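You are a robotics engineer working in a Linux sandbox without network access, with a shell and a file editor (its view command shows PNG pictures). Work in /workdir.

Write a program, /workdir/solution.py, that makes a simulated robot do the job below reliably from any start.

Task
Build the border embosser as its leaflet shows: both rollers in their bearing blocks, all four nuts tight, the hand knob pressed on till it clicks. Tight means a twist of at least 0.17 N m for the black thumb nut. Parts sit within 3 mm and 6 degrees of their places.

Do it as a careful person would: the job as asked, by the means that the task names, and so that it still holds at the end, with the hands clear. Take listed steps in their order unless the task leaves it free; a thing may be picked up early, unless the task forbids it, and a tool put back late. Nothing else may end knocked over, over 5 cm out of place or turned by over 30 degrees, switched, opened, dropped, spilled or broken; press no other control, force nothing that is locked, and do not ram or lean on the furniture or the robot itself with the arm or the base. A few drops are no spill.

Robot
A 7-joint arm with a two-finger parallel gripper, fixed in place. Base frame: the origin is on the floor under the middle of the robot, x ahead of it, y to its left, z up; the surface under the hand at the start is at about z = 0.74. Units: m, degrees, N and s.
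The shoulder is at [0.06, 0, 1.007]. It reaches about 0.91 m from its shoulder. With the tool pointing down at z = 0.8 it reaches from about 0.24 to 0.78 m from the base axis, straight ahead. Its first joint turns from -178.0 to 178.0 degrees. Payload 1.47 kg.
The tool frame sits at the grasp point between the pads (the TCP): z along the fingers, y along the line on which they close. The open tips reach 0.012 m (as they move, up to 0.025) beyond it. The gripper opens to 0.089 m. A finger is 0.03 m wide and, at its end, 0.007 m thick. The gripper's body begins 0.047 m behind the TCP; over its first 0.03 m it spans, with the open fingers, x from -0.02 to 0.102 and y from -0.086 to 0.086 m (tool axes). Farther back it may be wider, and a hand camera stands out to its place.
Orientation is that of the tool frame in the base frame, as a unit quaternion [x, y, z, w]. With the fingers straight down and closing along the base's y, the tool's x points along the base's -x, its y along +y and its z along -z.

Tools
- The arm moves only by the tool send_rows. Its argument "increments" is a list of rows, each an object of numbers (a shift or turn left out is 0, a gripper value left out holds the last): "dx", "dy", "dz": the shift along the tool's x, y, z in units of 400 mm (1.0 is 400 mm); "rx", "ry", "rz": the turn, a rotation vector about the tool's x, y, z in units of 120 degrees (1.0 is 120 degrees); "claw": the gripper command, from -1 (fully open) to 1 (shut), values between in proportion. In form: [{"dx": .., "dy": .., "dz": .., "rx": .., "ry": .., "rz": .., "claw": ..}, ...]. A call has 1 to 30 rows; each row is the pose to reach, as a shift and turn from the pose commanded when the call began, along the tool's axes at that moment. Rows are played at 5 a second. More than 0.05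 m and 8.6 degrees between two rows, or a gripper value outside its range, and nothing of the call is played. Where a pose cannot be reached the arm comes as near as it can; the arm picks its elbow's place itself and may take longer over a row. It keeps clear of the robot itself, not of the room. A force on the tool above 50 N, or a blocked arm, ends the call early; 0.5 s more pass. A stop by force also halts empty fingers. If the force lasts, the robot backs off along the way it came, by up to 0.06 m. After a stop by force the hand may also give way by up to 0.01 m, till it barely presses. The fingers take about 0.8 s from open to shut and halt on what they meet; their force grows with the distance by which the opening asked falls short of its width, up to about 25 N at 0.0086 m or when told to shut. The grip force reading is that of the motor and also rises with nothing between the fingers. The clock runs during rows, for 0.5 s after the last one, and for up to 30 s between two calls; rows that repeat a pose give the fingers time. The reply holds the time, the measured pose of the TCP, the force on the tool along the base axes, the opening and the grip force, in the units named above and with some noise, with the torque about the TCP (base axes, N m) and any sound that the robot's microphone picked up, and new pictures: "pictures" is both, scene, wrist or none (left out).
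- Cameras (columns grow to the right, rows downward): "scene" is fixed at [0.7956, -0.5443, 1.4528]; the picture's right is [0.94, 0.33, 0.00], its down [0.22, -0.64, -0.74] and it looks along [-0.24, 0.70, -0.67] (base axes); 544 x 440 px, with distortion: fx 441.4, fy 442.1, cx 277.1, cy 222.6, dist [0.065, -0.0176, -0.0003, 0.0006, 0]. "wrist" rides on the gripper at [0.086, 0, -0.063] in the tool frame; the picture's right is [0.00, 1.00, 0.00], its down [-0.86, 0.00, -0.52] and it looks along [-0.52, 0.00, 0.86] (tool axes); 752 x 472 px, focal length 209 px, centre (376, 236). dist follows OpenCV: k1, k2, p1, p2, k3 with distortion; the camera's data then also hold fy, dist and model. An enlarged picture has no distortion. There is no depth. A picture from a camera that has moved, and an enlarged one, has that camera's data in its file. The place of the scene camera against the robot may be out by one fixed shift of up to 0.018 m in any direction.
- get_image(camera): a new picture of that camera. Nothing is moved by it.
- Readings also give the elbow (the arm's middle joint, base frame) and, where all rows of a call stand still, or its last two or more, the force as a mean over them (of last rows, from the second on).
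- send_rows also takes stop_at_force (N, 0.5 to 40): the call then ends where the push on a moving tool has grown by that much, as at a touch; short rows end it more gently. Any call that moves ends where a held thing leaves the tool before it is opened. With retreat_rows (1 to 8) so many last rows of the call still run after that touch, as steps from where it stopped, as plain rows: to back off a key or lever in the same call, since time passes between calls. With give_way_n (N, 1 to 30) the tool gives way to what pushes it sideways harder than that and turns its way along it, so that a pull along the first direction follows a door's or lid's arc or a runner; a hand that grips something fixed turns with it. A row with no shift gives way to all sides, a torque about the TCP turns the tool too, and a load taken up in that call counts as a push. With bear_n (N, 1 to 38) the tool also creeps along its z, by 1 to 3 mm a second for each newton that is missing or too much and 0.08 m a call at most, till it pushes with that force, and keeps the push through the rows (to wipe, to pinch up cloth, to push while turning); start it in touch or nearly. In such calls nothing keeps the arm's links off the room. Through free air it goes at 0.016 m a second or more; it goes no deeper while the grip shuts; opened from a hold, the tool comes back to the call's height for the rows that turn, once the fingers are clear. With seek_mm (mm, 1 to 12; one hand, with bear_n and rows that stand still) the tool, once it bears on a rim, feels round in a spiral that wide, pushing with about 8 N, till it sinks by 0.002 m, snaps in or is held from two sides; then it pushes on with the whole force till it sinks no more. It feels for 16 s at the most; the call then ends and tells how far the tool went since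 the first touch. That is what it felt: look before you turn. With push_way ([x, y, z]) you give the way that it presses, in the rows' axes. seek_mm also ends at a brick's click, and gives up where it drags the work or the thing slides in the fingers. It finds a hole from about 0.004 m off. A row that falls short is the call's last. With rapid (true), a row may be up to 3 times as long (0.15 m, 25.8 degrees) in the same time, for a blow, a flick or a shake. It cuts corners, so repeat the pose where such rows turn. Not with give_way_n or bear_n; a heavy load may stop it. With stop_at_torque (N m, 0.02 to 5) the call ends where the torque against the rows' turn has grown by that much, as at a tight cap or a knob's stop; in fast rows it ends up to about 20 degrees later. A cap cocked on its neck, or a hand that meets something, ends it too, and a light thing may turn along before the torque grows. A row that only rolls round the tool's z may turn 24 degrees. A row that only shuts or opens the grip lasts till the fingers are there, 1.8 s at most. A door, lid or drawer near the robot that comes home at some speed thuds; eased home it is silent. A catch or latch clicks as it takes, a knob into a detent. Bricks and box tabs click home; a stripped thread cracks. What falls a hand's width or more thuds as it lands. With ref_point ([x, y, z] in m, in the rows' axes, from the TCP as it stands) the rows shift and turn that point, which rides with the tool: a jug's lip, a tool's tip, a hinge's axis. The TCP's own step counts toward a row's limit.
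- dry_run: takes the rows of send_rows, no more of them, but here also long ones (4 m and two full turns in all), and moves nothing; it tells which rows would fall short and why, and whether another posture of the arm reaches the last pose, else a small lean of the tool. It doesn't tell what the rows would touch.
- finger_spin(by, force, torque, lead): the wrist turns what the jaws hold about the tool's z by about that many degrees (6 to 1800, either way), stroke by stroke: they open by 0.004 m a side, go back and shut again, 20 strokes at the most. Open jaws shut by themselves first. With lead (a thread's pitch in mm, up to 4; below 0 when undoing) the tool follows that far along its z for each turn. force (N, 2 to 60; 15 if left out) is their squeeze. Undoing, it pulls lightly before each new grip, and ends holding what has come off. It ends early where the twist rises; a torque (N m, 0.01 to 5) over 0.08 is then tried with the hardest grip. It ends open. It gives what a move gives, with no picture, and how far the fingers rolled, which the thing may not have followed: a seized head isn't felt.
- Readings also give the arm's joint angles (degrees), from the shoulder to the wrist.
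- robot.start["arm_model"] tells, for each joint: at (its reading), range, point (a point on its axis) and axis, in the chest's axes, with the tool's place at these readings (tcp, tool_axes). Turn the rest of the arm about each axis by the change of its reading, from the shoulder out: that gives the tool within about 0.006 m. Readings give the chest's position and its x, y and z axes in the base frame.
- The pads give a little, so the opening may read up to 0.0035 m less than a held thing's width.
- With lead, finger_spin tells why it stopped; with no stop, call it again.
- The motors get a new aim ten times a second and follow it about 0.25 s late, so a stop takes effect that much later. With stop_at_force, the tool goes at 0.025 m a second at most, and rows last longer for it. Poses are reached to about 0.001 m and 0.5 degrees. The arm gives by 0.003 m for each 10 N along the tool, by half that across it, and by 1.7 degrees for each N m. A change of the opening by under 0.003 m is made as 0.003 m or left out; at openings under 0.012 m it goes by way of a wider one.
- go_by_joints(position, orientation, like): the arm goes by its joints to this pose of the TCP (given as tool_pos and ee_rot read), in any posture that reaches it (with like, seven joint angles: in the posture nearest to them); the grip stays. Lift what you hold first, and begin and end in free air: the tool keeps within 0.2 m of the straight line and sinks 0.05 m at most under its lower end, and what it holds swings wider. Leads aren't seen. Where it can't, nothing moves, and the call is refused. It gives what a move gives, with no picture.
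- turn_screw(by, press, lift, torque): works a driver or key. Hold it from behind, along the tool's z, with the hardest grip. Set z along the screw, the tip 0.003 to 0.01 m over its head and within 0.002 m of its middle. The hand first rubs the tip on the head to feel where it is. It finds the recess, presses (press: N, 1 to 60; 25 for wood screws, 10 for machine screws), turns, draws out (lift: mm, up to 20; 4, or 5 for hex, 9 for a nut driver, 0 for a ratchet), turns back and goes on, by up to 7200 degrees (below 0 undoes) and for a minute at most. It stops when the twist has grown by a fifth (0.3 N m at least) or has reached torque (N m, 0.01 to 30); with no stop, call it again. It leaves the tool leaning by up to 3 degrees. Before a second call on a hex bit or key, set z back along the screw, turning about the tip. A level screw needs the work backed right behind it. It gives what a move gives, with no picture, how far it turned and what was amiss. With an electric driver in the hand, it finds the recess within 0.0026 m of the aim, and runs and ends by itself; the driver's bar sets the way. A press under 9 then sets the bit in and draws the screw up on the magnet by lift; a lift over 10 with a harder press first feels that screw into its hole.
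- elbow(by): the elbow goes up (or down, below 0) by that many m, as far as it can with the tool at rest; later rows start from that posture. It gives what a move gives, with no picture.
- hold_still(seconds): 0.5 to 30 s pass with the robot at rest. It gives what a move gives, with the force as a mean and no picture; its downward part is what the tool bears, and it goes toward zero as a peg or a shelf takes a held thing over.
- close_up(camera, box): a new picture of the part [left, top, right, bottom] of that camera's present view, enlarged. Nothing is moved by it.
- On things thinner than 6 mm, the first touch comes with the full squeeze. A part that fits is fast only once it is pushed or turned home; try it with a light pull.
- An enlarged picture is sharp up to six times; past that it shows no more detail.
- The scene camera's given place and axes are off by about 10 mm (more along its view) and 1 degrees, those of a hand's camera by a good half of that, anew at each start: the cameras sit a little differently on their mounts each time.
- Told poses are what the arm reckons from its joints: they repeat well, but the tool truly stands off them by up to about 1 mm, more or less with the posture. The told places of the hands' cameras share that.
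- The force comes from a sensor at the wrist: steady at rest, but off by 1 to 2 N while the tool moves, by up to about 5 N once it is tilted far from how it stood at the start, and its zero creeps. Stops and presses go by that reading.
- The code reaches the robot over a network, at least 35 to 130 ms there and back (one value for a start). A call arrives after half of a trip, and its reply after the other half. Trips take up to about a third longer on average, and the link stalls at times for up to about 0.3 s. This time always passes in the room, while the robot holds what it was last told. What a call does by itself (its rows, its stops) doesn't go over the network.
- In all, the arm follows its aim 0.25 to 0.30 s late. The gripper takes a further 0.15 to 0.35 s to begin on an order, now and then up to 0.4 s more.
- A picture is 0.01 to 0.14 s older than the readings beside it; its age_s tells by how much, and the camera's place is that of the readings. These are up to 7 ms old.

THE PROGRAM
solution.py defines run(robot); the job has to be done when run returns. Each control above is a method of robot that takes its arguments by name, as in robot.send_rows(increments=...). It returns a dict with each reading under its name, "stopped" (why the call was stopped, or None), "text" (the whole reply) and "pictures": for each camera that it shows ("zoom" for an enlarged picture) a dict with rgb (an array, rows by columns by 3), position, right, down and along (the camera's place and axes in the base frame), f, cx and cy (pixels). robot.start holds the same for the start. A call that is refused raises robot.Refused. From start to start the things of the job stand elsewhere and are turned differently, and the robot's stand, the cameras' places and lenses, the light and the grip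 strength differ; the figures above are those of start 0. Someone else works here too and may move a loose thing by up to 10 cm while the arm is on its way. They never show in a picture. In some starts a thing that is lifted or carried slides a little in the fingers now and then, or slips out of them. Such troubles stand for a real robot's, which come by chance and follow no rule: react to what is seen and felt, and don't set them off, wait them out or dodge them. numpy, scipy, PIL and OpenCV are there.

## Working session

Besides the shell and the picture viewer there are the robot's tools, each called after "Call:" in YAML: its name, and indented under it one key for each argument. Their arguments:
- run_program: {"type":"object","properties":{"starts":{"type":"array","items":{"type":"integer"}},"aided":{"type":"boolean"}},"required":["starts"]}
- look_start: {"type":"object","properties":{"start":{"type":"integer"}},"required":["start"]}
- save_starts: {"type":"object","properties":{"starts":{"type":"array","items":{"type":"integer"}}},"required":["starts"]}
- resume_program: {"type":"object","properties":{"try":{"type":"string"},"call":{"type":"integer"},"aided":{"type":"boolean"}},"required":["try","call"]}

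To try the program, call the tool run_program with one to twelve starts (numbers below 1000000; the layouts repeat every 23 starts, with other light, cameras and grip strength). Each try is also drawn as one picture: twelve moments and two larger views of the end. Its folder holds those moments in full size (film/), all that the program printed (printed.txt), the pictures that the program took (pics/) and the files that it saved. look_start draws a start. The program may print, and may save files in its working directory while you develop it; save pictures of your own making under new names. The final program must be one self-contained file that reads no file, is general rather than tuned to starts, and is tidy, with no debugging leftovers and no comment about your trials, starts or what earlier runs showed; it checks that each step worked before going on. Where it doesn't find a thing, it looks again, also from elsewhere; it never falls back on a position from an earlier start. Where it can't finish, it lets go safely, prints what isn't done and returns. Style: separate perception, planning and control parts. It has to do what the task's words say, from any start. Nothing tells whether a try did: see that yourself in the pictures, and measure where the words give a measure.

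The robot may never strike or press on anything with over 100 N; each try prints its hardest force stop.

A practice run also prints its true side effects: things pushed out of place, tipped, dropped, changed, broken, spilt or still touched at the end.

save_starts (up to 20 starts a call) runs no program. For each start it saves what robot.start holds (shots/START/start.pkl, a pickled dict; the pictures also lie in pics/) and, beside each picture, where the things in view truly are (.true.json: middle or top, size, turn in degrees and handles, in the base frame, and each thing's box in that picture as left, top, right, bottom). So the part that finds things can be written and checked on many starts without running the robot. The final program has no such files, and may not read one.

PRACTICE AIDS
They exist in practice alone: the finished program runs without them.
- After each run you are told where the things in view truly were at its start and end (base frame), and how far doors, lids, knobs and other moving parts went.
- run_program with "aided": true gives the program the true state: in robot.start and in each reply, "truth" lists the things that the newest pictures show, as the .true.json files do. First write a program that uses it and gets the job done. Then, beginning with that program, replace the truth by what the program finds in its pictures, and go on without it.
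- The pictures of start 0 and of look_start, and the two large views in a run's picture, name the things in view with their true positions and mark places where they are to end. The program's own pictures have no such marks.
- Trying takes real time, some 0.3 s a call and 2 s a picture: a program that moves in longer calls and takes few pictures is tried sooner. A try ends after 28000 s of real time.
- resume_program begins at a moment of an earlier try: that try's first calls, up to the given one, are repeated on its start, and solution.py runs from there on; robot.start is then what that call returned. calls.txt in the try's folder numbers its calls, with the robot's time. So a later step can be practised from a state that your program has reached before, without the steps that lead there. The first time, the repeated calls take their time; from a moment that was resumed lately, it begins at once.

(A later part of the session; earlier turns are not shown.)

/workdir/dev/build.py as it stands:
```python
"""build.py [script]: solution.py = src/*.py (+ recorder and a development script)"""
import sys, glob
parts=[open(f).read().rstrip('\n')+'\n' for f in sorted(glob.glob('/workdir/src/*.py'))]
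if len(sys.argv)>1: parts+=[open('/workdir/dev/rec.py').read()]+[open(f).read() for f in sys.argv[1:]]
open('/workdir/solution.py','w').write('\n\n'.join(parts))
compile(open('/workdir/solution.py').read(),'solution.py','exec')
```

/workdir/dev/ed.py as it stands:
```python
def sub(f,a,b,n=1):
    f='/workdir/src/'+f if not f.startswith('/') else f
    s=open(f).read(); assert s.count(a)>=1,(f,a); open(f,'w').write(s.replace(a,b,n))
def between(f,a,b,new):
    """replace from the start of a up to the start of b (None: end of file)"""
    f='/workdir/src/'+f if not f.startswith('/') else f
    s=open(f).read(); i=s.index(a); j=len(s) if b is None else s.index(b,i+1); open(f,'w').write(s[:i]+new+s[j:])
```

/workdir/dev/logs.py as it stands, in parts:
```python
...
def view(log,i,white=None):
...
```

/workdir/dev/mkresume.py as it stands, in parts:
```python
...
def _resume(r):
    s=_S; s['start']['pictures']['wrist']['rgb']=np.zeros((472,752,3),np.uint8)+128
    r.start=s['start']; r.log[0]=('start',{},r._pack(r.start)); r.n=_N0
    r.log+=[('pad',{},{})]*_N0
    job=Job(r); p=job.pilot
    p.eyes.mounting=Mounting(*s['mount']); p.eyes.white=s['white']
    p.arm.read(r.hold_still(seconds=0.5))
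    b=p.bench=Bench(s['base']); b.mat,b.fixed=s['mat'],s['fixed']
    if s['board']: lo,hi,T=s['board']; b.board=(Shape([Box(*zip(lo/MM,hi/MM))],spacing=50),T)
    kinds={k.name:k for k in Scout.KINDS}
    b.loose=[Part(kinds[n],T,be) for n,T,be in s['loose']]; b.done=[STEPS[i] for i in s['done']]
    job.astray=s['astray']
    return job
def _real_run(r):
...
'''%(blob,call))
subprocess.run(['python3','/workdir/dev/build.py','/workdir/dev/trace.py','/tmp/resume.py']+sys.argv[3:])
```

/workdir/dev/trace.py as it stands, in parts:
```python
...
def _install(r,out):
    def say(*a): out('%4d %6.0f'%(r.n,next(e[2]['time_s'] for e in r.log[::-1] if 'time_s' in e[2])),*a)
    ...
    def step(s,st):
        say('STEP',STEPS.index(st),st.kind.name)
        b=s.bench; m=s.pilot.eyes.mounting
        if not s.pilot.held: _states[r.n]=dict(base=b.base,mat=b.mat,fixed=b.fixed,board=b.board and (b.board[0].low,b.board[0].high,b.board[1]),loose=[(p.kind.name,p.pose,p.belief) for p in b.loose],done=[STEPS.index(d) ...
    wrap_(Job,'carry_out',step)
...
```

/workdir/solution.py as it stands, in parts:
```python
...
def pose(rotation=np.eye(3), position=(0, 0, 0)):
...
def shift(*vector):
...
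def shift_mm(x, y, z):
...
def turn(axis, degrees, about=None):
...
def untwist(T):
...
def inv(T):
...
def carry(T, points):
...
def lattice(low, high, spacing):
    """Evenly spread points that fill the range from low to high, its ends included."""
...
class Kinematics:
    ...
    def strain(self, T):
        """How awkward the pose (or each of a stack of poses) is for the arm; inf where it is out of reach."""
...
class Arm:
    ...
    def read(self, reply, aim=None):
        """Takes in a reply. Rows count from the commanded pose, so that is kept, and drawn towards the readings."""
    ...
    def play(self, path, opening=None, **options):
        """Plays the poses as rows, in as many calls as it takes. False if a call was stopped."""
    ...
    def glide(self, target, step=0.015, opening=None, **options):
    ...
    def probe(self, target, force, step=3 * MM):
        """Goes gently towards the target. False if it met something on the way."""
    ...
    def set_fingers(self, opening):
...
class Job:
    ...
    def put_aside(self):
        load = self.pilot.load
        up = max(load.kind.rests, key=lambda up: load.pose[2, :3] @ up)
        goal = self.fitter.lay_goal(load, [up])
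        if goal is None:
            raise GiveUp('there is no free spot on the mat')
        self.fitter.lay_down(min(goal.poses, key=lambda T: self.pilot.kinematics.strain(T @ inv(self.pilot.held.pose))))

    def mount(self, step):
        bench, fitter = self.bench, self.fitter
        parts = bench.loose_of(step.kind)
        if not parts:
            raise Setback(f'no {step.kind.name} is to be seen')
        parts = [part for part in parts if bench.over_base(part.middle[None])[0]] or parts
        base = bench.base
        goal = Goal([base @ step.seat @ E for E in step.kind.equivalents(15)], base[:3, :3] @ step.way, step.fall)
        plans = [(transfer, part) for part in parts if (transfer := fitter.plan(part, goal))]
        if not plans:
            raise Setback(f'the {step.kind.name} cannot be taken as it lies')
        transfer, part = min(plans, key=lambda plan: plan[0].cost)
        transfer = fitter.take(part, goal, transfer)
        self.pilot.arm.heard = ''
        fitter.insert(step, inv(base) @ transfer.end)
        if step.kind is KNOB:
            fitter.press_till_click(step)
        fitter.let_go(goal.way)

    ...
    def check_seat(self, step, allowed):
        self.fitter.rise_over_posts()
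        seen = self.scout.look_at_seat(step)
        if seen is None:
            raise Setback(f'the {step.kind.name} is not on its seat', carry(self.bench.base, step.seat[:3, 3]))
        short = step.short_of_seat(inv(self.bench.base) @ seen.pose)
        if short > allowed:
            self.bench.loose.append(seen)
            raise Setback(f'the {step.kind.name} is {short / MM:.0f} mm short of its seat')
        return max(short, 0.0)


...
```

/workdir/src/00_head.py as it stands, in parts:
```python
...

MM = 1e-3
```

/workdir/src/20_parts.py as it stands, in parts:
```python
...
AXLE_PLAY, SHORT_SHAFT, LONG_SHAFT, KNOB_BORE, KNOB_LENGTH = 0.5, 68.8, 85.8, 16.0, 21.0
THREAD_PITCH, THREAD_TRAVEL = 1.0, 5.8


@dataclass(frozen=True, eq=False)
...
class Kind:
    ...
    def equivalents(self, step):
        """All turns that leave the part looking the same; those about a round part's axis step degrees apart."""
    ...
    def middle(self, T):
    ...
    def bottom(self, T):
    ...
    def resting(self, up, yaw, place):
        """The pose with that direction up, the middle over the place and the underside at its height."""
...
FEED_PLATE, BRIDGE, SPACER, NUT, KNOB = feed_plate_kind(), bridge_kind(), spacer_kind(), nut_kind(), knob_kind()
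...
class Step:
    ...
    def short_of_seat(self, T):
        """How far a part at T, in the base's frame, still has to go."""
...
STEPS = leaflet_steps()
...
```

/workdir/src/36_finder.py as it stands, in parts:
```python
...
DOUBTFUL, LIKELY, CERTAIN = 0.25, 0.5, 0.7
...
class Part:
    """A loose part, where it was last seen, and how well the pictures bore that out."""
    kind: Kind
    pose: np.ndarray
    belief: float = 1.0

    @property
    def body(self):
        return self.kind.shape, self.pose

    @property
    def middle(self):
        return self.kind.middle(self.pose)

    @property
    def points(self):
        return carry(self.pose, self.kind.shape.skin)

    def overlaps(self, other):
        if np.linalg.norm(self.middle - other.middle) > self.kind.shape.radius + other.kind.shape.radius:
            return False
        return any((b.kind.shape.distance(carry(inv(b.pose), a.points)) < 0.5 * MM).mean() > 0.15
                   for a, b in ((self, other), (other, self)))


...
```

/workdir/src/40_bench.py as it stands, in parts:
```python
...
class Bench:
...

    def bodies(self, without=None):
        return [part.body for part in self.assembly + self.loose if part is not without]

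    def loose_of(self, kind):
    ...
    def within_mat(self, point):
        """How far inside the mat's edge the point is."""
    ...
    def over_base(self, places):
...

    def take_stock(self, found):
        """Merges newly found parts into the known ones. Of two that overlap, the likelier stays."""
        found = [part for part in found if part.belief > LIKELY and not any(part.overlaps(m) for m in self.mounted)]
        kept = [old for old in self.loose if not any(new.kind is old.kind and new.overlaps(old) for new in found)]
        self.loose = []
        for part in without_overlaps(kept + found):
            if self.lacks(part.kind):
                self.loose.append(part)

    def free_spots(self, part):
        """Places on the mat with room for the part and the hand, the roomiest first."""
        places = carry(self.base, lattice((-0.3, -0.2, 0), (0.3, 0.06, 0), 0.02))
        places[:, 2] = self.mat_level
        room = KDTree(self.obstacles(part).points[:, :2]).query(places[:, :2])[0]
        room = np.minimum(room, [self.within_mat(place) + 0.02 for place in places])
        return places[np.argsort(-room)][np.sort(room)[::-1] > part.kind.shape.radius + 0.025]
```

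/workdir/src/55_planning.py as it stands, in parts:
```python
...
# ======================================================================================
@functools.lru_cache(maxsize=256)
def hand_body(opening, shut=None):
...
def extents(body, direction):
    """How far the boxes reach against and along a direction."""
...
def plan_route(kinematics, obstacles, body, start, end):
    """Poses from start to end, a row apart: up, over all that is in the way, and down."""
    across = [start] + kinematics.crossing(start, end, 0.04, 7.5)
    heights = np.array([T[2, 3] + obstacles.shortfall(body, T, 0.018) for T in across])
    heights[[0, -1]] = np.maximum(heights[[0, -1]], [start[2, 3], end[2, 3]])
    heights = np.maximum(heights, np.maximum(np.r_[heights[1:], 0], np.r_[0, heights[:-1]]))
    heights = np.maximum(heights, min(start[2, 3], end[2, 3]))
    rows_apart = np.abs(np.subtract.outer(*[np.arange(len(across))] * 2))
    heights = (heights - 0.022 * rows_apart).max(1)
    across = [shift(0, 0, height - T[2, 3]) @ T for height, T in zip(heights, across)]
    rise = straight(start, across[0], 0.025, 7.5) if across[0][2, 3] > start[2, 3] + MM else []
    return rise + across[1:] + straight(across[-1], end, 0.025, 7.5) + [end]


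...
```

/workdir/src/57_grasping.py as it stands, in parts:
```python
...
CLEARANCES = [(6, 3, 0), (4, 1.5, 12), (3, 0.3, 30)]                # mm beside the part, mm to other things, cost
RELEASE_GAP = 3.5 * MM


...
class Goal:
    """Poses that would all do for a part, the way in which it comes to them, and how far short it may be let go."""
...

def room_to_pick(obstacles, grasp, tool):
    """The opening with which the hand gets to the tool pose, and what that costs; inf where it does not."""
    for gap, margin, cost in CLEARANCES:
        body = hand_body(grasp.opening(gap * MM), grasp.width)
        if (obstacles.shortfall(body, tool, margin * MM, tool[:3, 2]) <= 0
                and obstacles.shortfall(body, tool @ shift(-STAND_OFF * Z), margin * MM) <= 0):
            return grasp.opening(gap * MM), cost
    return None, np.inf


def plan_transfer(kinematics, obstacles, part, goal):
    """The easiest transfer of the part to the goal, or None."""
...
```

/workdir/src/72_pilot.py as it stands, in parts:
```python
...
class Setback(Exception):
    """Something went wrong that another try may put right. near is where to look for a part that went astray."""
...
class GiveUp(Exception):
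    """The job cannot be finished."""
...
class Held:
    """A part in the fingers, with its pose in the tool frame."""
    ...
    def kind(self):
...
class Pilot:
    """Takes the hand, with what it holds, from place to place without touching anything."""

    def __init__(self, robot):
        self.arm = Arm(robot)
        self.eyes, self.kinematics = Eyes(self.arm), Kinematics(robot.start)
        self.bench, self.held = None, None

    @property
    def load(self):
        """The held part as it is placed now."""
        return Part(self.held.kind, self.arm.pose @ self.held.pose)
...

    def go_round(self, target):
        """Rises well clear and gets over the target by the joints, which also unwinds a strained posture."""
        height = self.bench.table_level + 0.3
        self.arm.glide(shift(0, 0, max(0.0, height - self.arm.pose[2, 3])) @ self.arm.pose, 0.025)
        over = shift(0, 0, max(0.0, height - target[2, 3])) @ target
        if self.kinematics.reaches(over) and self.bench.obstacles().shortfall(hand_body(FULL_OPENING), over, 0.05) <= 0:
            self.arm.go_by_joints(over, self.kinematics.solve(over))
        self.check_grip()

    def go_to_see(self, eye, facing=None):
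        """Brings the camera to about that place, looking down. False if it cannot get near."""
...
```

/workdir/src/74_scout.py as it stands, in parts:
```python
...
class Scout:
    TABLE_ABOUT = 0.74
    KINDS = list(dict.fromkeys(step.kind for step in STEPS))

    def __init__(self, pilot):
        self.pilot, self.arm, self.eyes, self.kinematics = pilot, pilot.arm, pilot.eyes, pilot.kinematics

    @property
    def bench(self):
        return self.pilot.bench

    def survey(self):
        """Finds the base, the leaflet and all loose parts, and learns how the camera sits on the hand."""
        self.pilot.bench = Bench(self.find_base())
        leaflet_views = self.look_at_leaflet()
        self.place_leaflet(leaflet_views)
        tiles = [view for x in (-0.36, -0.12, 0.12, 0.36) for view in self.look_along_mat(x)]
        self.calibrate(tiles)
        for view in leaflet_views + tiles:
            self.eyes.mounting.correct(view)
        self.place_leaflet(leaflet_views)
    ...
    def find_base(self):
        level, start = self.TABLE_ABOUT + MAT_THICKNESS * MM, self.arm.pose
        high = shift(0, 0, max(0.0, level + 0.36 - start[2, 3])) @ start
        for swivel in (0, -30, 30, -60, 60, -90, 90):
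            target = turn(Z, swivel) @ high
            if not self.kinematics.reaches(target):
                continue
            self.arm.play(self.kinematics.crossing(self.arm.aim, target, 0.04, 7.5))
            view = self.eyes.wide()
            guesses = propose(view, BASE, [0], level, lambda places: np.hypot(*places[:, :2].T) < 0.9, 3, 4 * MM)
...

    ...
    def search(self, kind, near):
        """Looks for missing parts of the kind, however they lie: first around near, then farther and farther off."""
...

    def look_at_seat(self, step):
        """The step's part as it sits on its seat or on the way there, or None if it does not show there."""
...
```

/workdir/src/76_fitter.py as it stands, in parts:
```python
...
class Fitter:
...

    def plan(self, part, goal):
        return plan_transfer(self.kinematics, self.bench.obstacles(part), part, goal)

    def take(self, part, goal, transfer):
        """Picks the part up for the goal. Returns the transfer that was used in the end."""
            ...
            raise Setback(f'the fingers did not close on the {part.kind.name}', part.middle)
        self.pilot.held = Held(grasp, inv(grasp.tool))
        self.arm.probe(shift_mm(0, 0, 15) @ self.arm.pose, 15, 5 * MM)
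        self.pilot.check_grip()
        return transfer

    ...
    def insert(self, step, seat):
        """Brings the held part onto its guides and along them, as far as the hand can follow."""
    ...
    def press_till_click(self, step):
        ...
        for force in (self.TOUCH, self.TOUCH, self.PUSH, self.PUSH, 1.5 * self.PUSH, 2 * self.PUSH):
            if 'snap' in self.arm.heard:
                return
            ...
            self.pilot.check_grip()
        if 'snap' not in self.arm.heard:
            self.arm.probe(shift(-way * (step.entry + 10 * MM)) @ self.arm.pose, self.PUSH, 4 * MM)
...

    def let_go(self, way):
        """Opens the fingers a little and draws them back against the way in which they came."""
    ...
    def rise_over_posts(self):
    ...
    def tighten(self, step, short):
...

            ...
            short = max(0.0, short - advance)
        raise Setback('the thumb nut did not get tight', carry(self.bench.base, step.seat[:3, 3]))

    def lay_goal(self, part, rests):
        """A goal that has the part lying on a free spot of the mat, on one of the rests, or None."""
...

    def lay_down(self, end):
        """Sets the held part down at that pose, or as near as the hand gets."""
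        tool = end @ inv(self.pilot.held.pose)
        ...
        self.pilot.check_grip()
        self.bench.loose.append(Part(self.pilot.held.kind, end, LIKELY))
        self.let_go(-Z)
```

View /workdir/view/a.png

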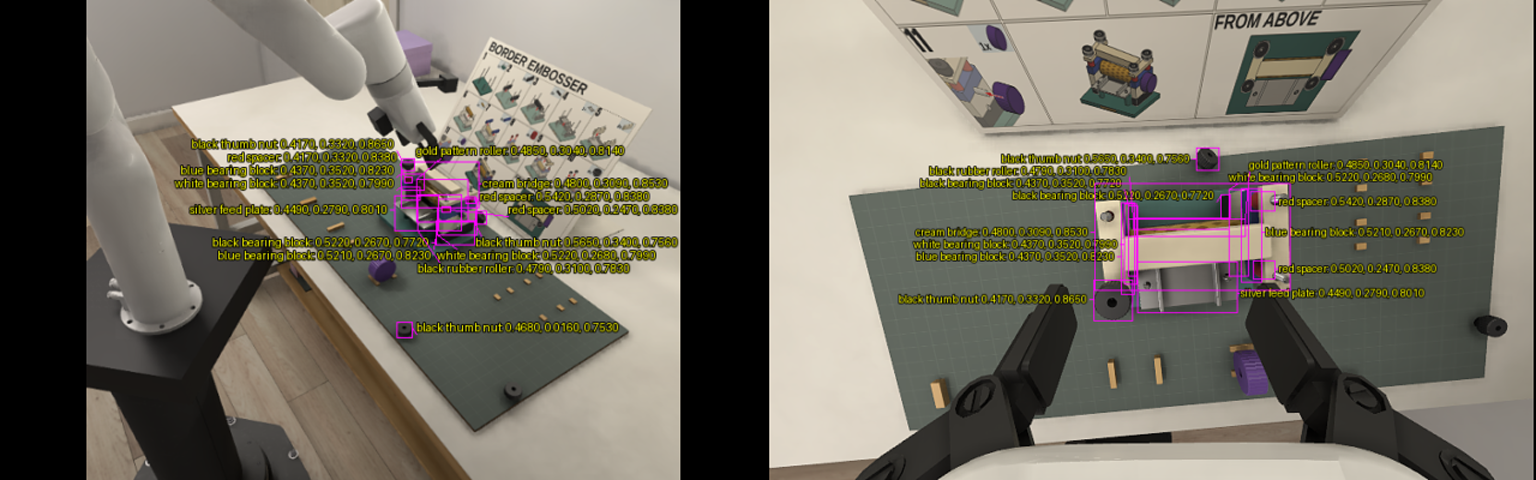

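```bash
cd /workdir; cat > src/90_job.py <<'E'
# ======================================================================================
# The job
# ======================================================================================
class Job:
    TRIES = 10

    def __init__(self, robot):
        self.troubles = (Setback, robot.Refused)
        self.pilot = Pilot(robot)
        self.scout = Scout(self.pilot)
        self.fitter = Fitter(self.pilot, self.scout)
        self.astray = None      # where to look for the part that the last setback was about
        self.offered = None     # the last step whose part has been brought to its seat

    @property
    def bench(self):
        return self.pilot.bench

    def work(self):
        try:
            self.persist(self.scout.survey)
            for step in STEPS:
                if step not in self.bench.done:
                    self.persist(self.carry_out, step)
            print('The embosser is built: four nuts are tight and the knob has clicked.')
        except GiveUp as reason:
            left = [step.kind.name for step in STEPS if not self.bench or step not in self.bench.done]
            print(f'Not finished, because {reason}. Still to be mounted: {", ".join(left)}.')
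        self.withdraw()

    def persist(self, action, *arguments):
        for _ in range(self.TRIES):
            try:
                return action(*arguments)
            except self.troubles as trouble:
                print(f'Setback: {trouble}.')
                self.astray, last = getattr(trouble, 'near', None), str(trouble)
        raise GiveUp(last)

    def withdraw(self):
        """Leaves the hand empty and well above the work."""
        if self.pilot.held:
            try:
                self.persist(self.put_aside)
            except GiveUp:
                self.fitter.lower_and_let_go()
        self.pilot.rise()

    def carry_out(self, step):
        """One step of the leaflet, taken up wherever an earlier attempt at it has left off."""
        self.put_aside()
        short = None
        if self.offered is step:
            self.scout.go_over_seat(step)
            short = self.check_seat(step)
        if short is None:
            self.mount(step)
            short = self.check_seat(step)
        if short is None:
            raise Setback(f'the {step.kind.name} is not on its seat', self.bench.seat_place(step))
        if step.kind is NUT:
            self.fitter.tighten(step, short)
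            short = self.check_seat(step)
            if short is None or short > SEAT_TOLERANCE:
                raise Setback('the thumb nut has not come down to the bridge', self.bench.seat_place(step))
        self.bench.done.append(step)

    def check_seat(self, step):
        """How far short of its seat the step's part sits, or None if it has to be mounted anew."""
        self.fitter.rise_over_posts()
        seen = self.scout.look_at_seat(step)
        if seen is None:
            return None
        short = step.short_of_seat(inv(self.bench.base) @ seen.pose)
        if step.kind is KNOB:
            home = self.fitter.clicked and short < step.entry / 2
        else:
            home = short < SEAT_TOLERANCE + (THREAD_TRAVEL * MM if step.kind is NUT else 0)
        self.bench.loose = [part for part in self.bench.loose if not part.overlaps(seen)]
        if home:
            return max(short, 0.0)
        self.bench.loose.append(Part(step.kind, seen.pose, seen.belief, -(step.entry - short + 4 * MM) * step.way))
        return None

    def mount(self, step):
        bench, fitter = self.bench, self.fitter
        self.scout.search(step.kind, bench.base[:3, 3] if self.astray is None else self.astray)
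        parts = bench.loose_of(step.kind)
        if not parts:
            raise Setback(f'no {step.kind.name} is to be seen')
        parts = [part for part in parts if bench.in_the_way(part)] or parts
        base = bench.base
        goal = Goal([base @ step.seat @ E for E in step.kind.equivalents(15)], base[:3, :3] @ step.way, step.fall)
        plans = [(transfer, part) for part in parts if (transfer := fitter.plan(part, goal))]
        if not plans:
            self.turn_over(parts[0], goal)
            raise Setback(f'the {step.kind.name} had to be laid anew', parts[0].middle)
        transfer, part = min(plans, key=lambda plan: plan[0].cost)
        transfer = fitter.take(part, goal, transfer)
        self.offered = step
        fitter.insert(step, inv(base) @ transfer.end)
        if step.kind is KNOB:
            fitter.press_till_click(step)
        fitter.let_go(goal.way)

    def turn_over(self, part, goal):
        """Lays the part on a free spot in such a way that one grasp takes it from there to the goal."""
        obstacles, kinematics = self.bench.obstacles(part), self.pilot.kinematics
        for spot, up in itertools.product(self.bench.free_spots(part), part.kind.rests):
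            stops = [T for T in rest_turns(part.kind, up, spot)
                     if plan_transfer(kinematics, obstacles, Part(part.kind, T), goal)]
            stopover = Goal([T @ E for T in stops for E in part.kind.equivalents(30)], -Z, LAY_FALL)
            if stops and (transfer := self.fitter.plan(part, stopover)):
                return self.fitter.lay_down(self.fitter.take(part, stopover, transfer).end)
        self.bench.loose.remove(part)
        raise Setback(f'the {part.kind.name} cannot be taken as it lies', part.middle)

    def put_aside(self):
        """Lays down what the hand may hold, turning it as little as can be."""
        if not self.pilot.held:
            return
        load, grip = self.pilot.load, self.pilot.held.pose
        options = [T @ E for spot in self.bench.free_spots(load) for up in load.kind.rests
                   for T in rest_turns(load.kind, up, spot) for E in load.kind.equivalents(30)]
        if not options:
            raise GiveUp('there is no free spot on the mat')
        self.fitter.lay_down(min(options, key=lambda T: self.pilot.kinematics.strain(T @ inv(grip))))


def run(robot):
    Job(robot).work()
E
python3 - <<'E'
import sys; sys.path.insert(0,'/workdir/dev')
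from ed import *
sub('20_parts.py',"THREAD_PITCH, THREAD_TRAVEL = 1.0, 5.8\n","THREAD_PITCH, THREAD_TRAVEL = 1.0, 5.8\nSEAT_TOLERANCE = 2.5 * MM\n")
sub('36_finder.py',"    belief: float = 1.0\n","    belief: float = 1.0\n    way_out: np.ndarray = None  # for one that is stuck on its guides: the shift that frees it, in the base's frame\n")
sub('40_bench.py',"    def bodies(self",'''    def seat_place(self, step):
        return step.kind.middle(self.base @ step.seat)

    def bodies(self''')
sub('40_bench.py',"    def take_stock(",'''    def in_the_way(self, part):
        return part.way_out is not None or self.over_base(part.points).any()

    def take_stock(''')
between('40_bench.py',"    def free_spots(",None,'''    def free_spots(self, part):
        """Up to three places on the mat, well apart, with room for the part and the hand; the roomiest first."""
        places = carry(self.base, lattice((-0.3, -0.2, 0), (0.3, 0.0, 0), 0.02))
        places[:, 2] = self.mat_level
        room = KDTree(self.obstacles(part).points[:, :2]).query(places[:, :2])[0]
        room = np.minimum(room, [self.within_mat(place) + 0.02 for place in places])
        spots = []
        while len(spots) < 3 and room.max() > part.kind.shape.radius + 0.015:
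            spots.append(places[room.argmax()])
            room[np.linalg.norm(places - spots[-1], axis=1) < 0.15] = 0
        return spots
''')
sub('57_grasping.py',"RELEASE_GAP = 3.5 * MM\n","RELEASE_GAP, LAY_FALL = 3.5 * MM, 10 * MM\n")
sub('57_grasping.py',"def room_to_pick(",'''def rest_turns(kind, up, spot):
    """The poses in which a part can be laid on the spot with that direction up."""
    upright = kind.axis is not None and abs(kind.axis @ up) > 0.99
    return [kind.resting(up, yaw, spot) for yaw in range(0, 360, 360 if upright else 30)]


def room_to_pick(''')
between('76_fitter.py',"    def lay_goal(","    def lay_down",'')
sub('76_fitter.py','''        self.pilot.held = Held(grasp, inv(grasp.tool))
        self.arm.probe(shift_mm(0, 0, 15) @ self.arm.pose, 15, 5 * MM)
''','''        self.pilot.held, self.arm.heard = Held(grasp, inv(grasp.tool)), ''
        lift = 15 * MM * Z if part.way_out is None else self.bench.base[:3, :3] @ part.way_out
        self.arm.probe(shift(lift) @ self.arm.pose, 15, 5 * MM)
''')
sub('76_fitter.py','''    def plan(self, part''','''    @property
    def clicked(self):
        """Whether the part that was taken last has clicked."""
        return 'snap' in self.arm.heard

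    def plan(self, part''')
sub('76_fitter.py',"            if 'snap' in self.arm.heard:","            if self.clicked:")
sub('76_fitter.py',"        if 'snap' not in self.arm.heard:","        if not self.clicked:")
sub('76_fitter.py',"carry(self.bench.base, step.seat[:3, 3]))\n","self.bench.seat_place(step))\n")
s=open('src/76_fitter.py').read()+'''
    def lower_and_let_go(self):
        """The last resort: sets the held part down on whatever is beneath it."""
        drop = self.pilot.held.kind.bottom(self.pilot.load.pose) - self.bench.table_level
        self.arm.probe(shift(0, 0, -drop) @ self.arm.pose, self.TOUCH, 5 * MM)
        self.let_go(-Z)
'''
open('src/76_fitter.py','w').write(s)
sub('72_pilot.py','''    def go_round(self, target):
        """Rises well clear and gets over the target by the joints, which also unwinds a strained posture."""
        height = self.bench.table_level + 0.3
        self.arm.glide(shift(0, 0, max(0.0, height - self.arm.pose[2, 3])) @ self.arm.pose, 0.025)
        over = shift(0, 0, max(0.0, height - target[2, 3])) @ target
''','''    def lifted(self, T):
        return shift(0, 0, max(0.0, self.CLEAR_HEIGHT - T[2, 3])) @ T

    def rise(self):
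        self.arm.glide(self.lifted(self.arm.pose), 0.025)

    def go_round(self, target):
        """Rises well clear and gets over the target by the joints, which also unwinds a strained posture."""
        self.rise()
        over = self.lifted(target)
''')
sub('72_pilot.py','''without touching anything."""
''','''without touching anything."""
    CLEAR_HEIGHT = TABLE_ABOUT + 0.3
''')
sub('74_scout.py',"    TABLE_ABOUT = 0.74\n","")
sub('74_scout.py',"self.TABLE_ABOUT","TABLE_ABOUT")
sub('00_head.py',"MM = 1e-3\n","MM = 1e-3\nTABLE_ABOUT = 0.74\n")
sub('74_scout.py',"    def look_at_seat(",'''    def go_over_seat(self, step):
        """Takes the camera to where it has the step's seat in plain view."""
        place = self.bench.seat_place(step)
        aside = self.bench.base[:3, :3] @ (0.06 * np.sign(step.seat[0, 3]), -0.05, 0)
        if not self.pilot.go_to_see(np.r_[place[:2], self.bench.base[2, 3] + 0.27] + aside):
            raise Setback('the camera cannot get over the base')

    def look_at_seat(''')
sub('55_planning.py','''    heights[[0, -1]] = np.maximum(''','''    if np.linalg.norm((end - start)[:2, 3]) > 0.04:
        heights = np.maximum(heights, [obstacles.floor + TALLEST_PART - extents(body, T[2, :3])[0] for T in across])
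    heights[[0, -1]] = np.maximum(''')
sub('55_planning.py','''@functools.lru_cache(maxsize=256)''','''TALLEST_PART = 55 * MM  # a loose part may have been moved, so longer ways pass above any of them


@functools.lru_cache(maxsize=256)''')
sub('/workdir/dev/trace.py',"astray=s.astray,","astray=s.astray,offered=s.offered and STEPS.index(s.offered),")
sub('/workdir/dev/trace.py',"loose=[(p.kind.name,p.pose,p.belief) for","loose=[(p.kind.name,p.pose,p.belief,p.way_out) for")
sub('/workdir/dev/mkresume.py',"[Part(kinds[n],T,be) for n,T,be in s['loose']]","[Part(kinds[e[0]],*e[1:]) for e in s['loose']]")
sub('/workdir/dev/mkresume.py',"    job.astray=s['astray']\n","    job.astray=s['astray']; job.offered=None if s.get('offered') is None else STEPS[s['offered']]\n")
E
cat > dev/exp_hold.py <<'E'
_prev_run=_real_run
def _real_run(r):
    if np.linalg.norm(np.array(r.start['tool_pos'])-[0.4381,0.3048,1.0148])<2e-3:
        f=open('exp.txt','w'); say=lambda *a:print(*a,file=f,flush=True)
        t0=Fitter.tighten; p0=Fitter.press_till_click; cnt=[0]
        def tighten(self,step,short):
            t0(self,step,short); cnt[0]+=1
            if cnt[0] not in (1,2): return
            a=self.arm; a.set_fingers(0); T=a.aim; sg=1 if cnt[0]==1 else -1
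            say('nut',cnt[0],a.opening,a.reply['moment'])
            for k in range(1,13):
                a.play([T@turn(Z,sg*k*1.0)]*3); say(k,round(np.degrees(untwist(inv(T)@a.pose)[5]),2),a.reply['moment'],a.force,a.reply.get('heard'))
                if abs(a.reply['moment'][2])>0.34: break
            a.set_fingers(0.036)
            if sg<0: t0(self,step,0.0)
        def press(self,step):
            p0(self,step); a=self.arm; T=a.aim; way=self.bench.base[:3,:3]@step.way
            for k in list(range(0,12))+list(range(10,-3,-1)):
                a.play([shift(-way*k*0.6*MM)@T]*3); say('knob',k,(carry(inv(self.bench.base),self.pilot.load.pose[:3,3])*1000).round(1),(self.bench.base[:3,:3].T@a.force).round(2),a.reply.get('heard'))
        Fitter.tighten,Fitter.press_till_click=tighten,press
    _prev_run(r)
E
python3 dev/build.py dev/trace.py dev/exp_hold.py; python3 -m pyflakes solution.py 2>&1 | head; cat dev/t4.py | head -40
```

```text
python3.13: No module named pyflakes
from surv import *
import time,sys
KINDS={k.name:k for k in NAMES.values()}
for s in map(int,sys.argv[1:]):
    log,m,B=prepared(s); K=Kinematics(log[0][2])
    parts=[Part(KINDS[n],T,b) for n,T,b in pickle.load(open(f'/tmp/found{s}.pkl','rb'))]
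    sh,TB=find_board(triangulate_features(*[m.correct(v) for v in tagged(log,'leaf')]),0.74)
    board=carry(TB,lattice(np.r_[sh.low[:2],0.006],np.r_[sh.high[:2],0.006],0.012))
    mounted=[]
    for st in STEPS:
        t0=time.time(); best=None
        for p in [p for p in parts if p.kind is st.kind]:
            obs=Obstacles(np.vstack([board,carry(B,BASE.shape.skin)]+[q.points for q in parts+mounted if q is not p]),0.746)
            goal=Goal([B@st.seat@E for E in st.kind.equivalents(15) if (E[:3,:3]@Z)[2]>0.99 or st.kind.axis is not None or 1],B[:3,:3]@st.way,st.fall)
            t=plan_transfer(K,obs,p,goal)
            if t and (best is None or t.cost<best[0].cost): best=(t,p,goal,obs)
            if t is None: print('   none for one')
        if best is None: print(s,st.kind.name,'NO PLAN'); p=[p for p in parts if p.kind is st.kind][0]
        else:
            t,p,goal,obs=best; a,b=t.start@t.grasp.tool,t.end@t.grasp.tool
            print(s,st.kind.name[:9],'%.1fs cost %.0f g%.0f'%(time.time()-t0,t.cost,t.grasp.cost),'lean %.0f/%.0f roll %.0f/%.0f gap %.1f fall %.1f'%(angle_between(a[:3,2],-Z),angle_between(b[:3,2],-Z),K.roll(a),K.roll(b),(t.opening-t.grasp.width)*500,goal.fall_from(obs,t.grasp,b)[0]*1000),(t.grasp.tool[:3,3]*1000).round())
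        parts.remove(p); mounted.append(Part(st.kind,B@st.seat))
```

```bash
cd /workdir; python3 - <<'E'
import sys; sys.path.insert(0,'/workdir/dev')
from ed import *
sub('90_job.py','''        plans = [(transfer, part) for part in parts if (transfer := fitter.plan(part, goal))]
        if not plans:
            self.turn_over(parts[0], goal)
            raise Setback(f'the {step.kind.name} had to be laid anew', parts[0].middle)
''','''        plans = self.plans(parts, goal) or self.plans([self.turn_over(parts[0], goal)], goal)
        if not plans:
            raise Setback(f'there is no way to bring the {step.kind.name} to its seat')
''')
sub('90_job.py','''    def turn_over(self, part, goal):
        """Lays the part on a free spot in such a way that one grasp takes it from there to the goal."""''','''    def plans(self, parts, goal):
        return [(transfer, part) for part in parts if (transfer := self.fitter.plan(part, goal))]

    def turn_over(self, part, goal):
        """Lays the part on a free spot in such a way that one grasp takes it to the goal. Returns it as it lies then."""''')
sub('90_job.py',"        for _ in range(self.TRIES):\n","        self.astray = None\n        for _ in range(self.TRIES):\n")
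sub('76_fitter.py','''        """Sets the held part down at that pose, or as near as the hand gets."""''','''        """Sets the held part down at that pose, or as near as the hand gets. Returns it as a loose part."""''')
sub('76_fitter.py','''        self.bench.loose.append(Part(self.pilot.held.kind, end, LIKELY))
        self.let_go(-Z)
''','''        self.bench.loose.append(Part(self.pilot.held.kind, end, LIKELY))
        self.let_go(-Z)
        return self.bench.loose[-1]
''')
E
python3 dev/build.py dev/trace.py dev/exp_hold.py; cat > dev/lint.py <<'E'
import ast,builtins,sys,re,glob
src='\n'.join(open(f).read() for f in sorted(glob.glob('/workdir/src/*.py')))
t=ast.parse(src)
defined=set(dir(builtins)); used={}
for n in ast.walk(t):
    if isinstance(n,(ast.FunctionDef,ast.ClassDef)): defined.add(n.name)
    if isinstance(n,ast.arg): defined.add(n.arg)
    if isinstance(n,ast.Name):
        if isinstance(n.ctx,ast.Store): defined.add(n.id)
        else: used[n.id]=1
    if isinstance(n,ast.alias): defined.add((n.asname or n.name))
    if isinstance(n,ast.ExceptHandler) and n.name: defined.add(n.name)
    if isinstance(n,ast.Attribute): used['.'+n.attr]=1
print('undefined',[u for u in used if u[0]!='.' and u not in defined])
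print('unused',[d for d in defined-set(dir(builtins)) if d not in used and '.'+d not in used and not d.startswith('_')])
print('long',[(i+1,len(l)) for i,l in enumerate(src.split('\n')) if len(l)>120])
E
python3 dev/lint.py
```

```text
undefined []
unused ['run']
long [(364, 121), (731, 122), (1160, 125), (1174, 123), (1354, 123), (1393, 121), (1756, 132), (2000, 121)]
```

Call:
run_program:
  starts: [0,1,2,3,4,6]

```text
start 0: the program ran to its end; ended at 1700 s after 786 calls; force stops 0; side effects: none; picture: runs/014_start0/film.png
truly, at the start (base frame, m): black bearing block middle [0.287, 0.517, 0.752], turned -88.0 degrees; black bearing block middle [0.396, 0.502, 0.758], turned -65.0 degrees; white bearing block middle [0.456, 0.456, 0.761], turned -45.0 degrees; white bearing block middle [0.363, 0.397, 0.761], turned 92.0 degrees; blue bearing block middle [0.59, 0.547, 0.748], turned 41.0 degrees; blue bearing block middle [0.468, 0.255, 0.754], turned 149.0 degrees; black rubber roller middle [0.838, 0.088, 0.761], turned -135.0 degrees; gold pattern roller middle [0.794, 0.033, 0.761], turned -136.0 degrees; silver feed plate middle [0.466, 0.133, 0.761], turned 33.0 degrees; cream bridge middle [0.304, 0.304, 0.762], turned -45.0 degrees; red spacer middle [0.665, 0.035, 0.753], turned -45.0 degrees; red spacer middle [0.725, 0.03, 0.753], turned -160.0 degrees; red spacer middle [0.685, -0.129, 0.753], turned -168.0 degrees; red spacer middle [0.772, -0.119, 0.753], turned 102.0 degrees; black thumb nut middle [0.615, -0.014, 0.753], turned -45.0 degrees; black thumb nut middle [0.73, -0.05, 0.753], turned -16.0 degrees
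truly, at the end (base frame, m): black bearing block middle [0.664, 0.197, 0.772], turned -45.0 degrees; black bearing block middle [0.579, 0.282, 0.772], turned -45.0 degrees; white bearing block middle [0.579, 0.282, 0.799], turned -45.0 degrees; white bearing block middle [0.664, 0.197, 0.799], turned 135.0 degrees; blue bearing block middle [0.579, 0.282, 0.823], turned -45.0 degrees; blue bearing block middle [0.452, 0.326, 0.754], turned -128.0 degrees; black rubber roller middle [0.621, 0.24, 0.783], turned -135.0 degrees; gold pattern roller middle [0.628, 0.234, 0.814], turned -135.0 degrees; silver feed plate middle [0.591, 0.209, 0.801], turned 135.0 degrees; cream bridge middle [0.304, 0.304, 0.762], turned -45.0 degrees; red spacer middle [0.665, 0.035, 0.753], turned -45.0 degrees; red spacer middle [0.726, 0.03, 0.753], turned -160.0 degrees; red spacer middle [0.686, -0.129, 0.753], turned -168.0 degrees; red spacer middle [0.773, -0.119, 0.753], turned 102.0 degrees; black thumb nut middle [0.616, -0.014, 0.753], turned -45.0 degrees; black thumb nut middle [0.731, -0.05, 0.753], turned -16.0 degrees
Setback: the fingers met something beside the blue bearing block.
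Setback: the arm did not get to where it was sent.
Setback: the blue bearing block would not go in.
Setback: the blue bearing block would not go in.
Setback: the blue bearing block would not go in.
Setback: the blue bearing block would not go in.
Setback: the blue bearing block would not go in.
Setback: the blue bearing block would not go in.
Setback: the blue bearing block would not go in.
Setback: the blue bearing block would not go in.
Not finished, because the blue bearing block would not go in. Still to be mounted: blue bearing block, spacer, spacer, spacer, spacer, bridge, thumb nut, thumb nut, thumb nut, thumb nut, hand knob.

start 1: the program ran to its end; ended at 1 s after 1 calls; force stops 0; side effects: none; picture: runs/014_start1/film.png
truly, at the start (base frame, m): black bearing block middle [0.29, 0.448, 0.758], turned 9.0 degrees; black bearing block middle [0.122, 0.417, 0.752], turned 115.0 degrees; white bearing block middle [0.385, 0.456, 0.761], turned -45.0 degrees; white bearing block middle [0.308, 0.378, 0.761], turned -45.0 degrees; blue bearing block middle [0.504, 0.589, 0.748], turned 143.0 degrees; blue bearing block middle [0.361, 0.325, 0.754], turned -45.0 degrees; black rubber roller middle [0.767, 0.088, 0.761], turned -135.0 degrees; gold pattern roller middle [0.724, 0.033, 0.761], turned -136.0 degrees; silver feed plate middle [0.409, 0.129, 0.759], turned 124.0 degrees; cream bridge middle [0.233, 0.304, 0.762], turned -45.0 degrees; red spacer middle [0.664, 0.117, 0.753], turned -116.0 degrees; red spacer middle [0.704, -0.02, 0.753], turned 78.0 degrees; red spacer middle [0.546, -0.076, 0.753], turned 65.0 degrees; red spacer middle [0.72, -0.231, 0.747], turned 132.0 degrees; black thumb nut middle [0.519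, -0.028, 0.753], turned 80.0 degrees; black thumb nut middle [0.619, -0.05, 0.753], turned -167.0 degrees
truly, at the end (base frame, m): black bearing block middle [0.29, 0.448, 0.758], turned 9.0 degrees; black bearing block middle [0.122, 0.417, 0.752], turned 115.0 degrees; white bearing block middle [0.385, 0.456, 0.761], turned -45.0 degrees; white bearing block middle [0.308, 0.378, 0.761], turned -45.0 degrees; blue bearing block middle [0.504, 0.589, 0.748], turned 143.0 degrees; blue bearing block middle [0.361, 0.325, 0.754], turned -45.0 degrees; black rubber roller middle [0.767, 0.088, 0.761], turned -135.0 degrees; gold pattern roller middle [0.724, 0.033, 0.761], turned -136.0 degrees; silver feed plate middle [0.409, 0.129, 0.759], turned 124.0 degrees; cream bridge middle [0.233, 0.304, 0.762], turned -45.0 degrees; red spacer middle [0.664, 0.117, 0.753], turned -116.0 degrees; red spacer middle [0.704, -0.02, 0.753], turned 78.0 degrees; red spacer middle [0.546, -0.076, 0.753], turned 65.0 degrees; red spacer middle [0.72, -0.231, 0.747], turned 132.0 degrees; black thumb nut middle [0.519, -0.028, 0.753], turned 80.0 degrees; black thumb nut middle [0.619, -0.05, 0.753], turned -167.0 degrees
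Not finished, because the base of the embosser is nowhere to be seen. Still to be mounted: black bearing block, black bearing block, rubber roller, feed plate, white bearing block, white bearing block, gold roller, blue bearing block, blue bearing block, spacer, spacer, spacer, spacer, bridge, thumb nut, thumb nut, thumb nut, thumb nut, hand knob.

start 2: the program ran to its end; ended at 1 s after 1 calls; force stops 0; side effects: none; picture: runs/014_start2/film.png
truly, at the start (base frame, m): black bearing block middle [0.236, 0.484, 0.757], turned -25.0 degrees; black bearing block middle [0.163, 0.487, 0.752], turned 119.0 degrees; white bearing block middle [0.406, 0.457, 0.761], turned 109.0 degrees; white bearing block middle [0.298, 0.397, 0.761], turned 63.0 degrees; blue bearing block middle [0.375, 0.556, 0.752], turned -117.0 degrees; blue bearing block middle [0.378, 0.325, 0.754], turned 122.0 degrees; black rubber roller middle [0.767, 0.088, 0.761], turned -135.0 degrees; gold pattern roller middle [0.724, 0.033, 0.761], turned -136.0 degrees; silver feed plate middle [0.389, 0.143, 0.761], turned 73.0 degrees; cream bridge middle [0.233, 0.304, 0.762], turned -45.0 degrees; red spacer middle [0.722, -0.154, 0.75], turned -2.0 degrees; red spacer middle [0.627, -0.098, 0.753], turned 4.0 degrees; red spacer middle [0.608, -0.007, 0.753], turned -22.0 degrees; red spacer middle [0.669, -0.127, 0.753], turned -54.0 degrees; black thumb nut middle [0.544, -0.014, 0.753], turned -45.0 degrees; black thumb nut middle [0.651, -0.03, 0.753], turned 42.0 degrees
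truly, at the end (base frame, m): black bearing block middle [0.236, 0.484, 0.757], turned -25.0 degrees; black bearing block middle [0.163, 0.487, 0.752], turned 119.0 degrees; white bearing block middle [0.406, 0.457, 0.761], turned 109.0 degrees; white bearing block middle [0.298, 0.397, 0.761], turned 63.0 degrees; blue bearing block middle [0.375, 0.556, 0.752], turned -117.0 degrees; blue bearing block middle [0.378, 0.325, 0.754], turned 122.0 degrees; black rubber roller middle [0.767, 0.088, 0.761], turned -135.0 degrees; gold pattern roller middle [0.724, 0.033, 0.761], turned -136.0 degrees; silver feed plate middle [0.389, 0.143, 0.761], turned 73.0 degrees; cream bridge middle [0.233, 0.304, 0.762], turned -45.0 degrees; red spacer middle [0.722, -0.154, 0.75], turned -2.0 degrees; red spacer middle [0.627, -0.098, 0.753], turned 4.0 degrees; red spacer middle [0.608, -0.007, 0.753], turned -22.0 degrees; red spacer middle [0.669, -0.127, 0.753], turned -54.0 degrees; black thumb nut middle [0.544, -0.014, 0.753], turned -45.0 degrees; black thumb nut middle [0.651, -0.03, 0.753], turned 42.0 degrees
Not finished, because the base of the embosser is nowhere to be seen. Still to be mounted: black bearing block, black bearing block, rubber roller, feed plate, white bearing block, white bearing block, gold roller, blue bearing block, blue bearing block, spacer, spacer, spacer, spacer, bridge, thumb nut, thumb nut, thumb nut, thumb nut, hand knob.

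start 3: the program ran to its end; ended at 1427 s after 518 calls; force stops 0; side effects: none; picture: runs/014_start3/film.png
truly, at the start (base frame, m): black bearing block middle [0.232, 0.627, 0.752], turned -57.0 degrees; black bearing block middle [0.219, 0.52, 0.758], turned 128.0 degrees; white bearing block middle [0.385, 0.527, 0.761], turned -45.0 degrees; white bearing block middle [0.308, 0.449, 0.761], turned -45.0 degrees; blue bearing block middle [0.619, 0.362, 0.754], turned 24.0 degrees; blue bearing block middle [0.406, 0.39, 0.754], turned 13.0 degrees; black rubber roller middle [0.767, 0.159, 0.761], turned -135.0 degrees; gold pattern roller middle [0.724, 0.104, 0.761], turned -136.0 degrees; silver feed plate middle [0.355, 0.281, 0.759], turned -92.0 degrees; cream bridge middle [0.187, 0.365, 0.758], turned 120.0 degrees; red spacer middle [0.594, 0.106, 0.753], turned -45.0 degrees; red spacer middle [0.563, -0.03, 0.753], turned -176.0 degrees; red spacer middle [0.654, -0.009, 0.753], turned 138.0 degrees; red spacer middle [0.825, 0.087, 0.753], turned 128.0 degrees; black thumb nut middle [0.547, 0.042, 0.753], turned 132.0 degrees; black thumb nut middle [0.598, 0.021, 0.753], turned 82.0 degrees
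truly, at the end (base frame, m): black bearing block middle [0.508, 0.352, 0.772], turned -45.0 degrees; black bearing block middle [0.593, 0.267, 0.772], turned 135.0 degrees; white bearing block middle [0.507, 0.352, 0.799], turned -45.0 degrees; white bearing block middle [0.593, 0.267, 0.799], turned -45.0 degrees; blue bearing block middle [0.593, 0.267, 0.823], turned -45.0 degrees; blue bearing block middle [0.508, 0.352, 0.823], turned -45.0 degrees; black rubber roller middle [0.55, 0.31, 0.783], turned -135.0 degrees; gold pattern roller middle [0.555, 0.305, 0.814], turned 45.0 degrees; silver feed plate middle [0.519, 0.279, 0.801], turned -45.0 degrees; cream bridge middle [0.55, 0.309, 0.853], turned -45.0 degrees; red spacer middle [0.612, 0.287, 0.838], turned -24.0 degrees; red spacer middle [0.488, 0.332, 0.838], turned -125.0 degrees; red spacer middle [0.528, 0.372, 0.838], turned -159.0 degrees; red spacer middle [0.572, 0.247, 0.838], turned 145.0 degrees; black thumb nut middle [0.488, 0.332, 0.859], turned 140.0 degrees; black thumb nut middle [0.527, 0.372, 0.859], turned 121.0 degrees
Setback: the black bearing block slipped out of the fingers.
Setback: the black bearing block is not where it was.
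Setback: the white bearing block slipped out of the fingers.
The embosser is built: four nuts are tight and the knob has clicked.

start 4: the program ran to its end; ended at 1368 s after 496 calls; force stops 0; side effects: none; picture: runs/014_start4/film.png
truly, at the start (base frame, m): black bearing block middle [0.229, 0.685, 0.752], turned 0.0 degrees; black bearing block middle [0.204, 0.573, 0.758], turned 103.0 degrees; white bearing block middle [0.371, 0.555, 0.761], turned -92.0 degrees; white bearing block middle [0.253, 0.492, 0.761], turned 0.0 degrees; blue bearing block middle [0.403, 0.509, 0.754], turned -45.0 degrees; blue bearing block middle [0.348, 0.443, 0.754], turned -168.0 degrees; black rubber roller middle [0.732, 0.194, 0.761], turned -135.0 degrees; gold pattern roller middle [0.688, 0.139, 0.761], turned -135.0 degrees; silver feed plate middle [0.356, 0.279, 0.761], turned 145.0 degrees; cream bridge middle [0.162, 0.409, 0.76], turned -68.0 degrees; red spacer middle [0.559, 0.141, 0.753], turned -45.0 degrees; red spacer middle [0.602, 0.139, 0.753], turned 18.0 degrees; red spacer middle [0.676, 0.082, 0.753], turned 48.0 degrees; red spacer middle [0.645, -0.089, 0.747], turned 112.0 degrees; black thumb nut middle [0.491, 0.066, 0.753], turned -155.0 degrees; black thumb nut middle [0.625, 0.052, 0.753], turned -68.0 degrees
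truly, at the end (base frame, m): black bearing block middle [0.557, 0.302, 0.772], turned -44.0 degrees; black bearing block middle [0.472, 0.387, 0.772], turned 135.0 degrees; white bearing block middle [0.557, 0.302, 0.799], turned -45.0 degrees; white bearing block middle [0.473, 0.386, 0.799], turned -45.0 degrees; blue bearing block middle [0.472, 0.387, 0.823], turned -45.0 degrees; blue bearing block middle [0.558, 0.302, 0.823], turned 135.0 degrees; black rubber roller middle [0.514, 0.344, 0.783], turned 45.0 degrees; gold pattern roller middle [0.52, 0.339, 0.814], turned 45.0 degrees; silver feed plate middle [0.484, 0.313, 0.801], turned 135.0 degrees; cream bridge middle [0.515, 0.344, 0.853], turned 135.0 degrees; red spacer middle [0.578, 0.321, 0.838], turned -25.0 degrees; red spacer middle [0.492, 0.407, 0.838], turned 55.0 degrees; red spacer middle [0.453, 0.367, 0.838], turned 86.0 degrees; red spacer middle [0.537, 0.282, 0.838], turned 150.0 degrees; black thumb nut middle [0.577, 0.322, 0.859], turned -157.0 degrees; black thumb nut middle [0.537, 0.282, 0.859], turned -31.0 degrees
Setback: the thumb nut slipped out of the fingers.
Setback: the thumb nut did not get tight.
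The embosser is built: four nuts are tight and the knob has clicked.

start 6: the program ran to its end; ended at 1324 s after 465 calls; force stops 0; side effects: none; picture: runs/014_start6/film.png
truly, at the start (base frame, m): black bearing block middle [0.218, 0.632, 0.756], turned -171.0 degrees; black bearing block middle [0.164, 0.55, 0.758], turned 108.0 degrees; white bearing block middle [0.341, 0.578, 0.761], turned 96.0 degrees; white bearing block middle [0.272, 0.484, 0.761], turned -45.0 degrees; blue bearing block middle [0.403, 0.509, 0.754], turned -45.0 degrees; blue bearing block middle [0.325, 0.431, 0.754], turned -45.0 degrees; black rubber roller middle [0.732, 0.194, 0.761], turned -135.0 degrees; gold pattern roller middle [0.688, 0.139, 0.761], turned -135.0 degrees; silver feed plate middle [0.312, 0.307, 0.759], turned 123.0 degrees; cream bridge middle [0.189, 0.386, 0.761], turned -44.0 degrees; red spacer middle [0.733, -0.041, 0.747], turned 137.0 degrees; red spacer middle [0.648, 0.029, 0.753], turned 136.0 degrees; red spacer middle [0.624, 0.061, 0.753], turned 172.0 degrees; red spacer middle [0.694, 0.038, 0.753], turned -20.0 degrees; black thumb nut middle [0.588, 0.169, 0.753], turned -136.0 degrees; black thumb nut middle [0.567, -0.031, 0.753], turned -60.0 degrees
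truly, at the end (base frame, m): black bearing block middle [0.473, 0.387, 0.772], turned 135.0 degrees; black bearing block middle [0.557, 0.302, 0.772], turned 135.0 degrees; white bearing block middle [0.557, 0.303, 0.799], turned 135.0 degrees; white bearing block middle [0.472, 0.388, 0.799], turned -45.0 degrees; blue bearing block middle [0.472, 0.387, 0.823], turned -45.0 degrees; blue bearing block middle [0.557, 0.302, 0.823], turned -45.0 degrees; black rubber roller middle [0.514, 0.345, 0.783], turned 45.0 degrees; gold pattern roller middle [0.52, 0.34, 0.814], turned 45.0 degrees; silver feed plate middle [0.484, 0.315, 0.801], turned 135.0 degrees; cream bridge middle [0.515, 0.345, 0.853], turned 135.0 degrees; red spacer middle [0.492, 0.407, 0.838], turned -176.0 degrees; red spacer middle [0.452, 0.368, 0.838], turned 177.0 degrees; red spacer middle [0.537, 0.283, 0.838], turned -167.0 degrees; red spacer middle [0.577, 0.323, 0.838], turned 6.0 degrees; black thumb nut middle [0.453, 0.368, 0.859], turned -141.0 degrees; black thumb nut middle [0.492, 0.407, 0.859], turned -32.0 degrees
The embosser is built: four nuts are tight and the knob has clicked.
```

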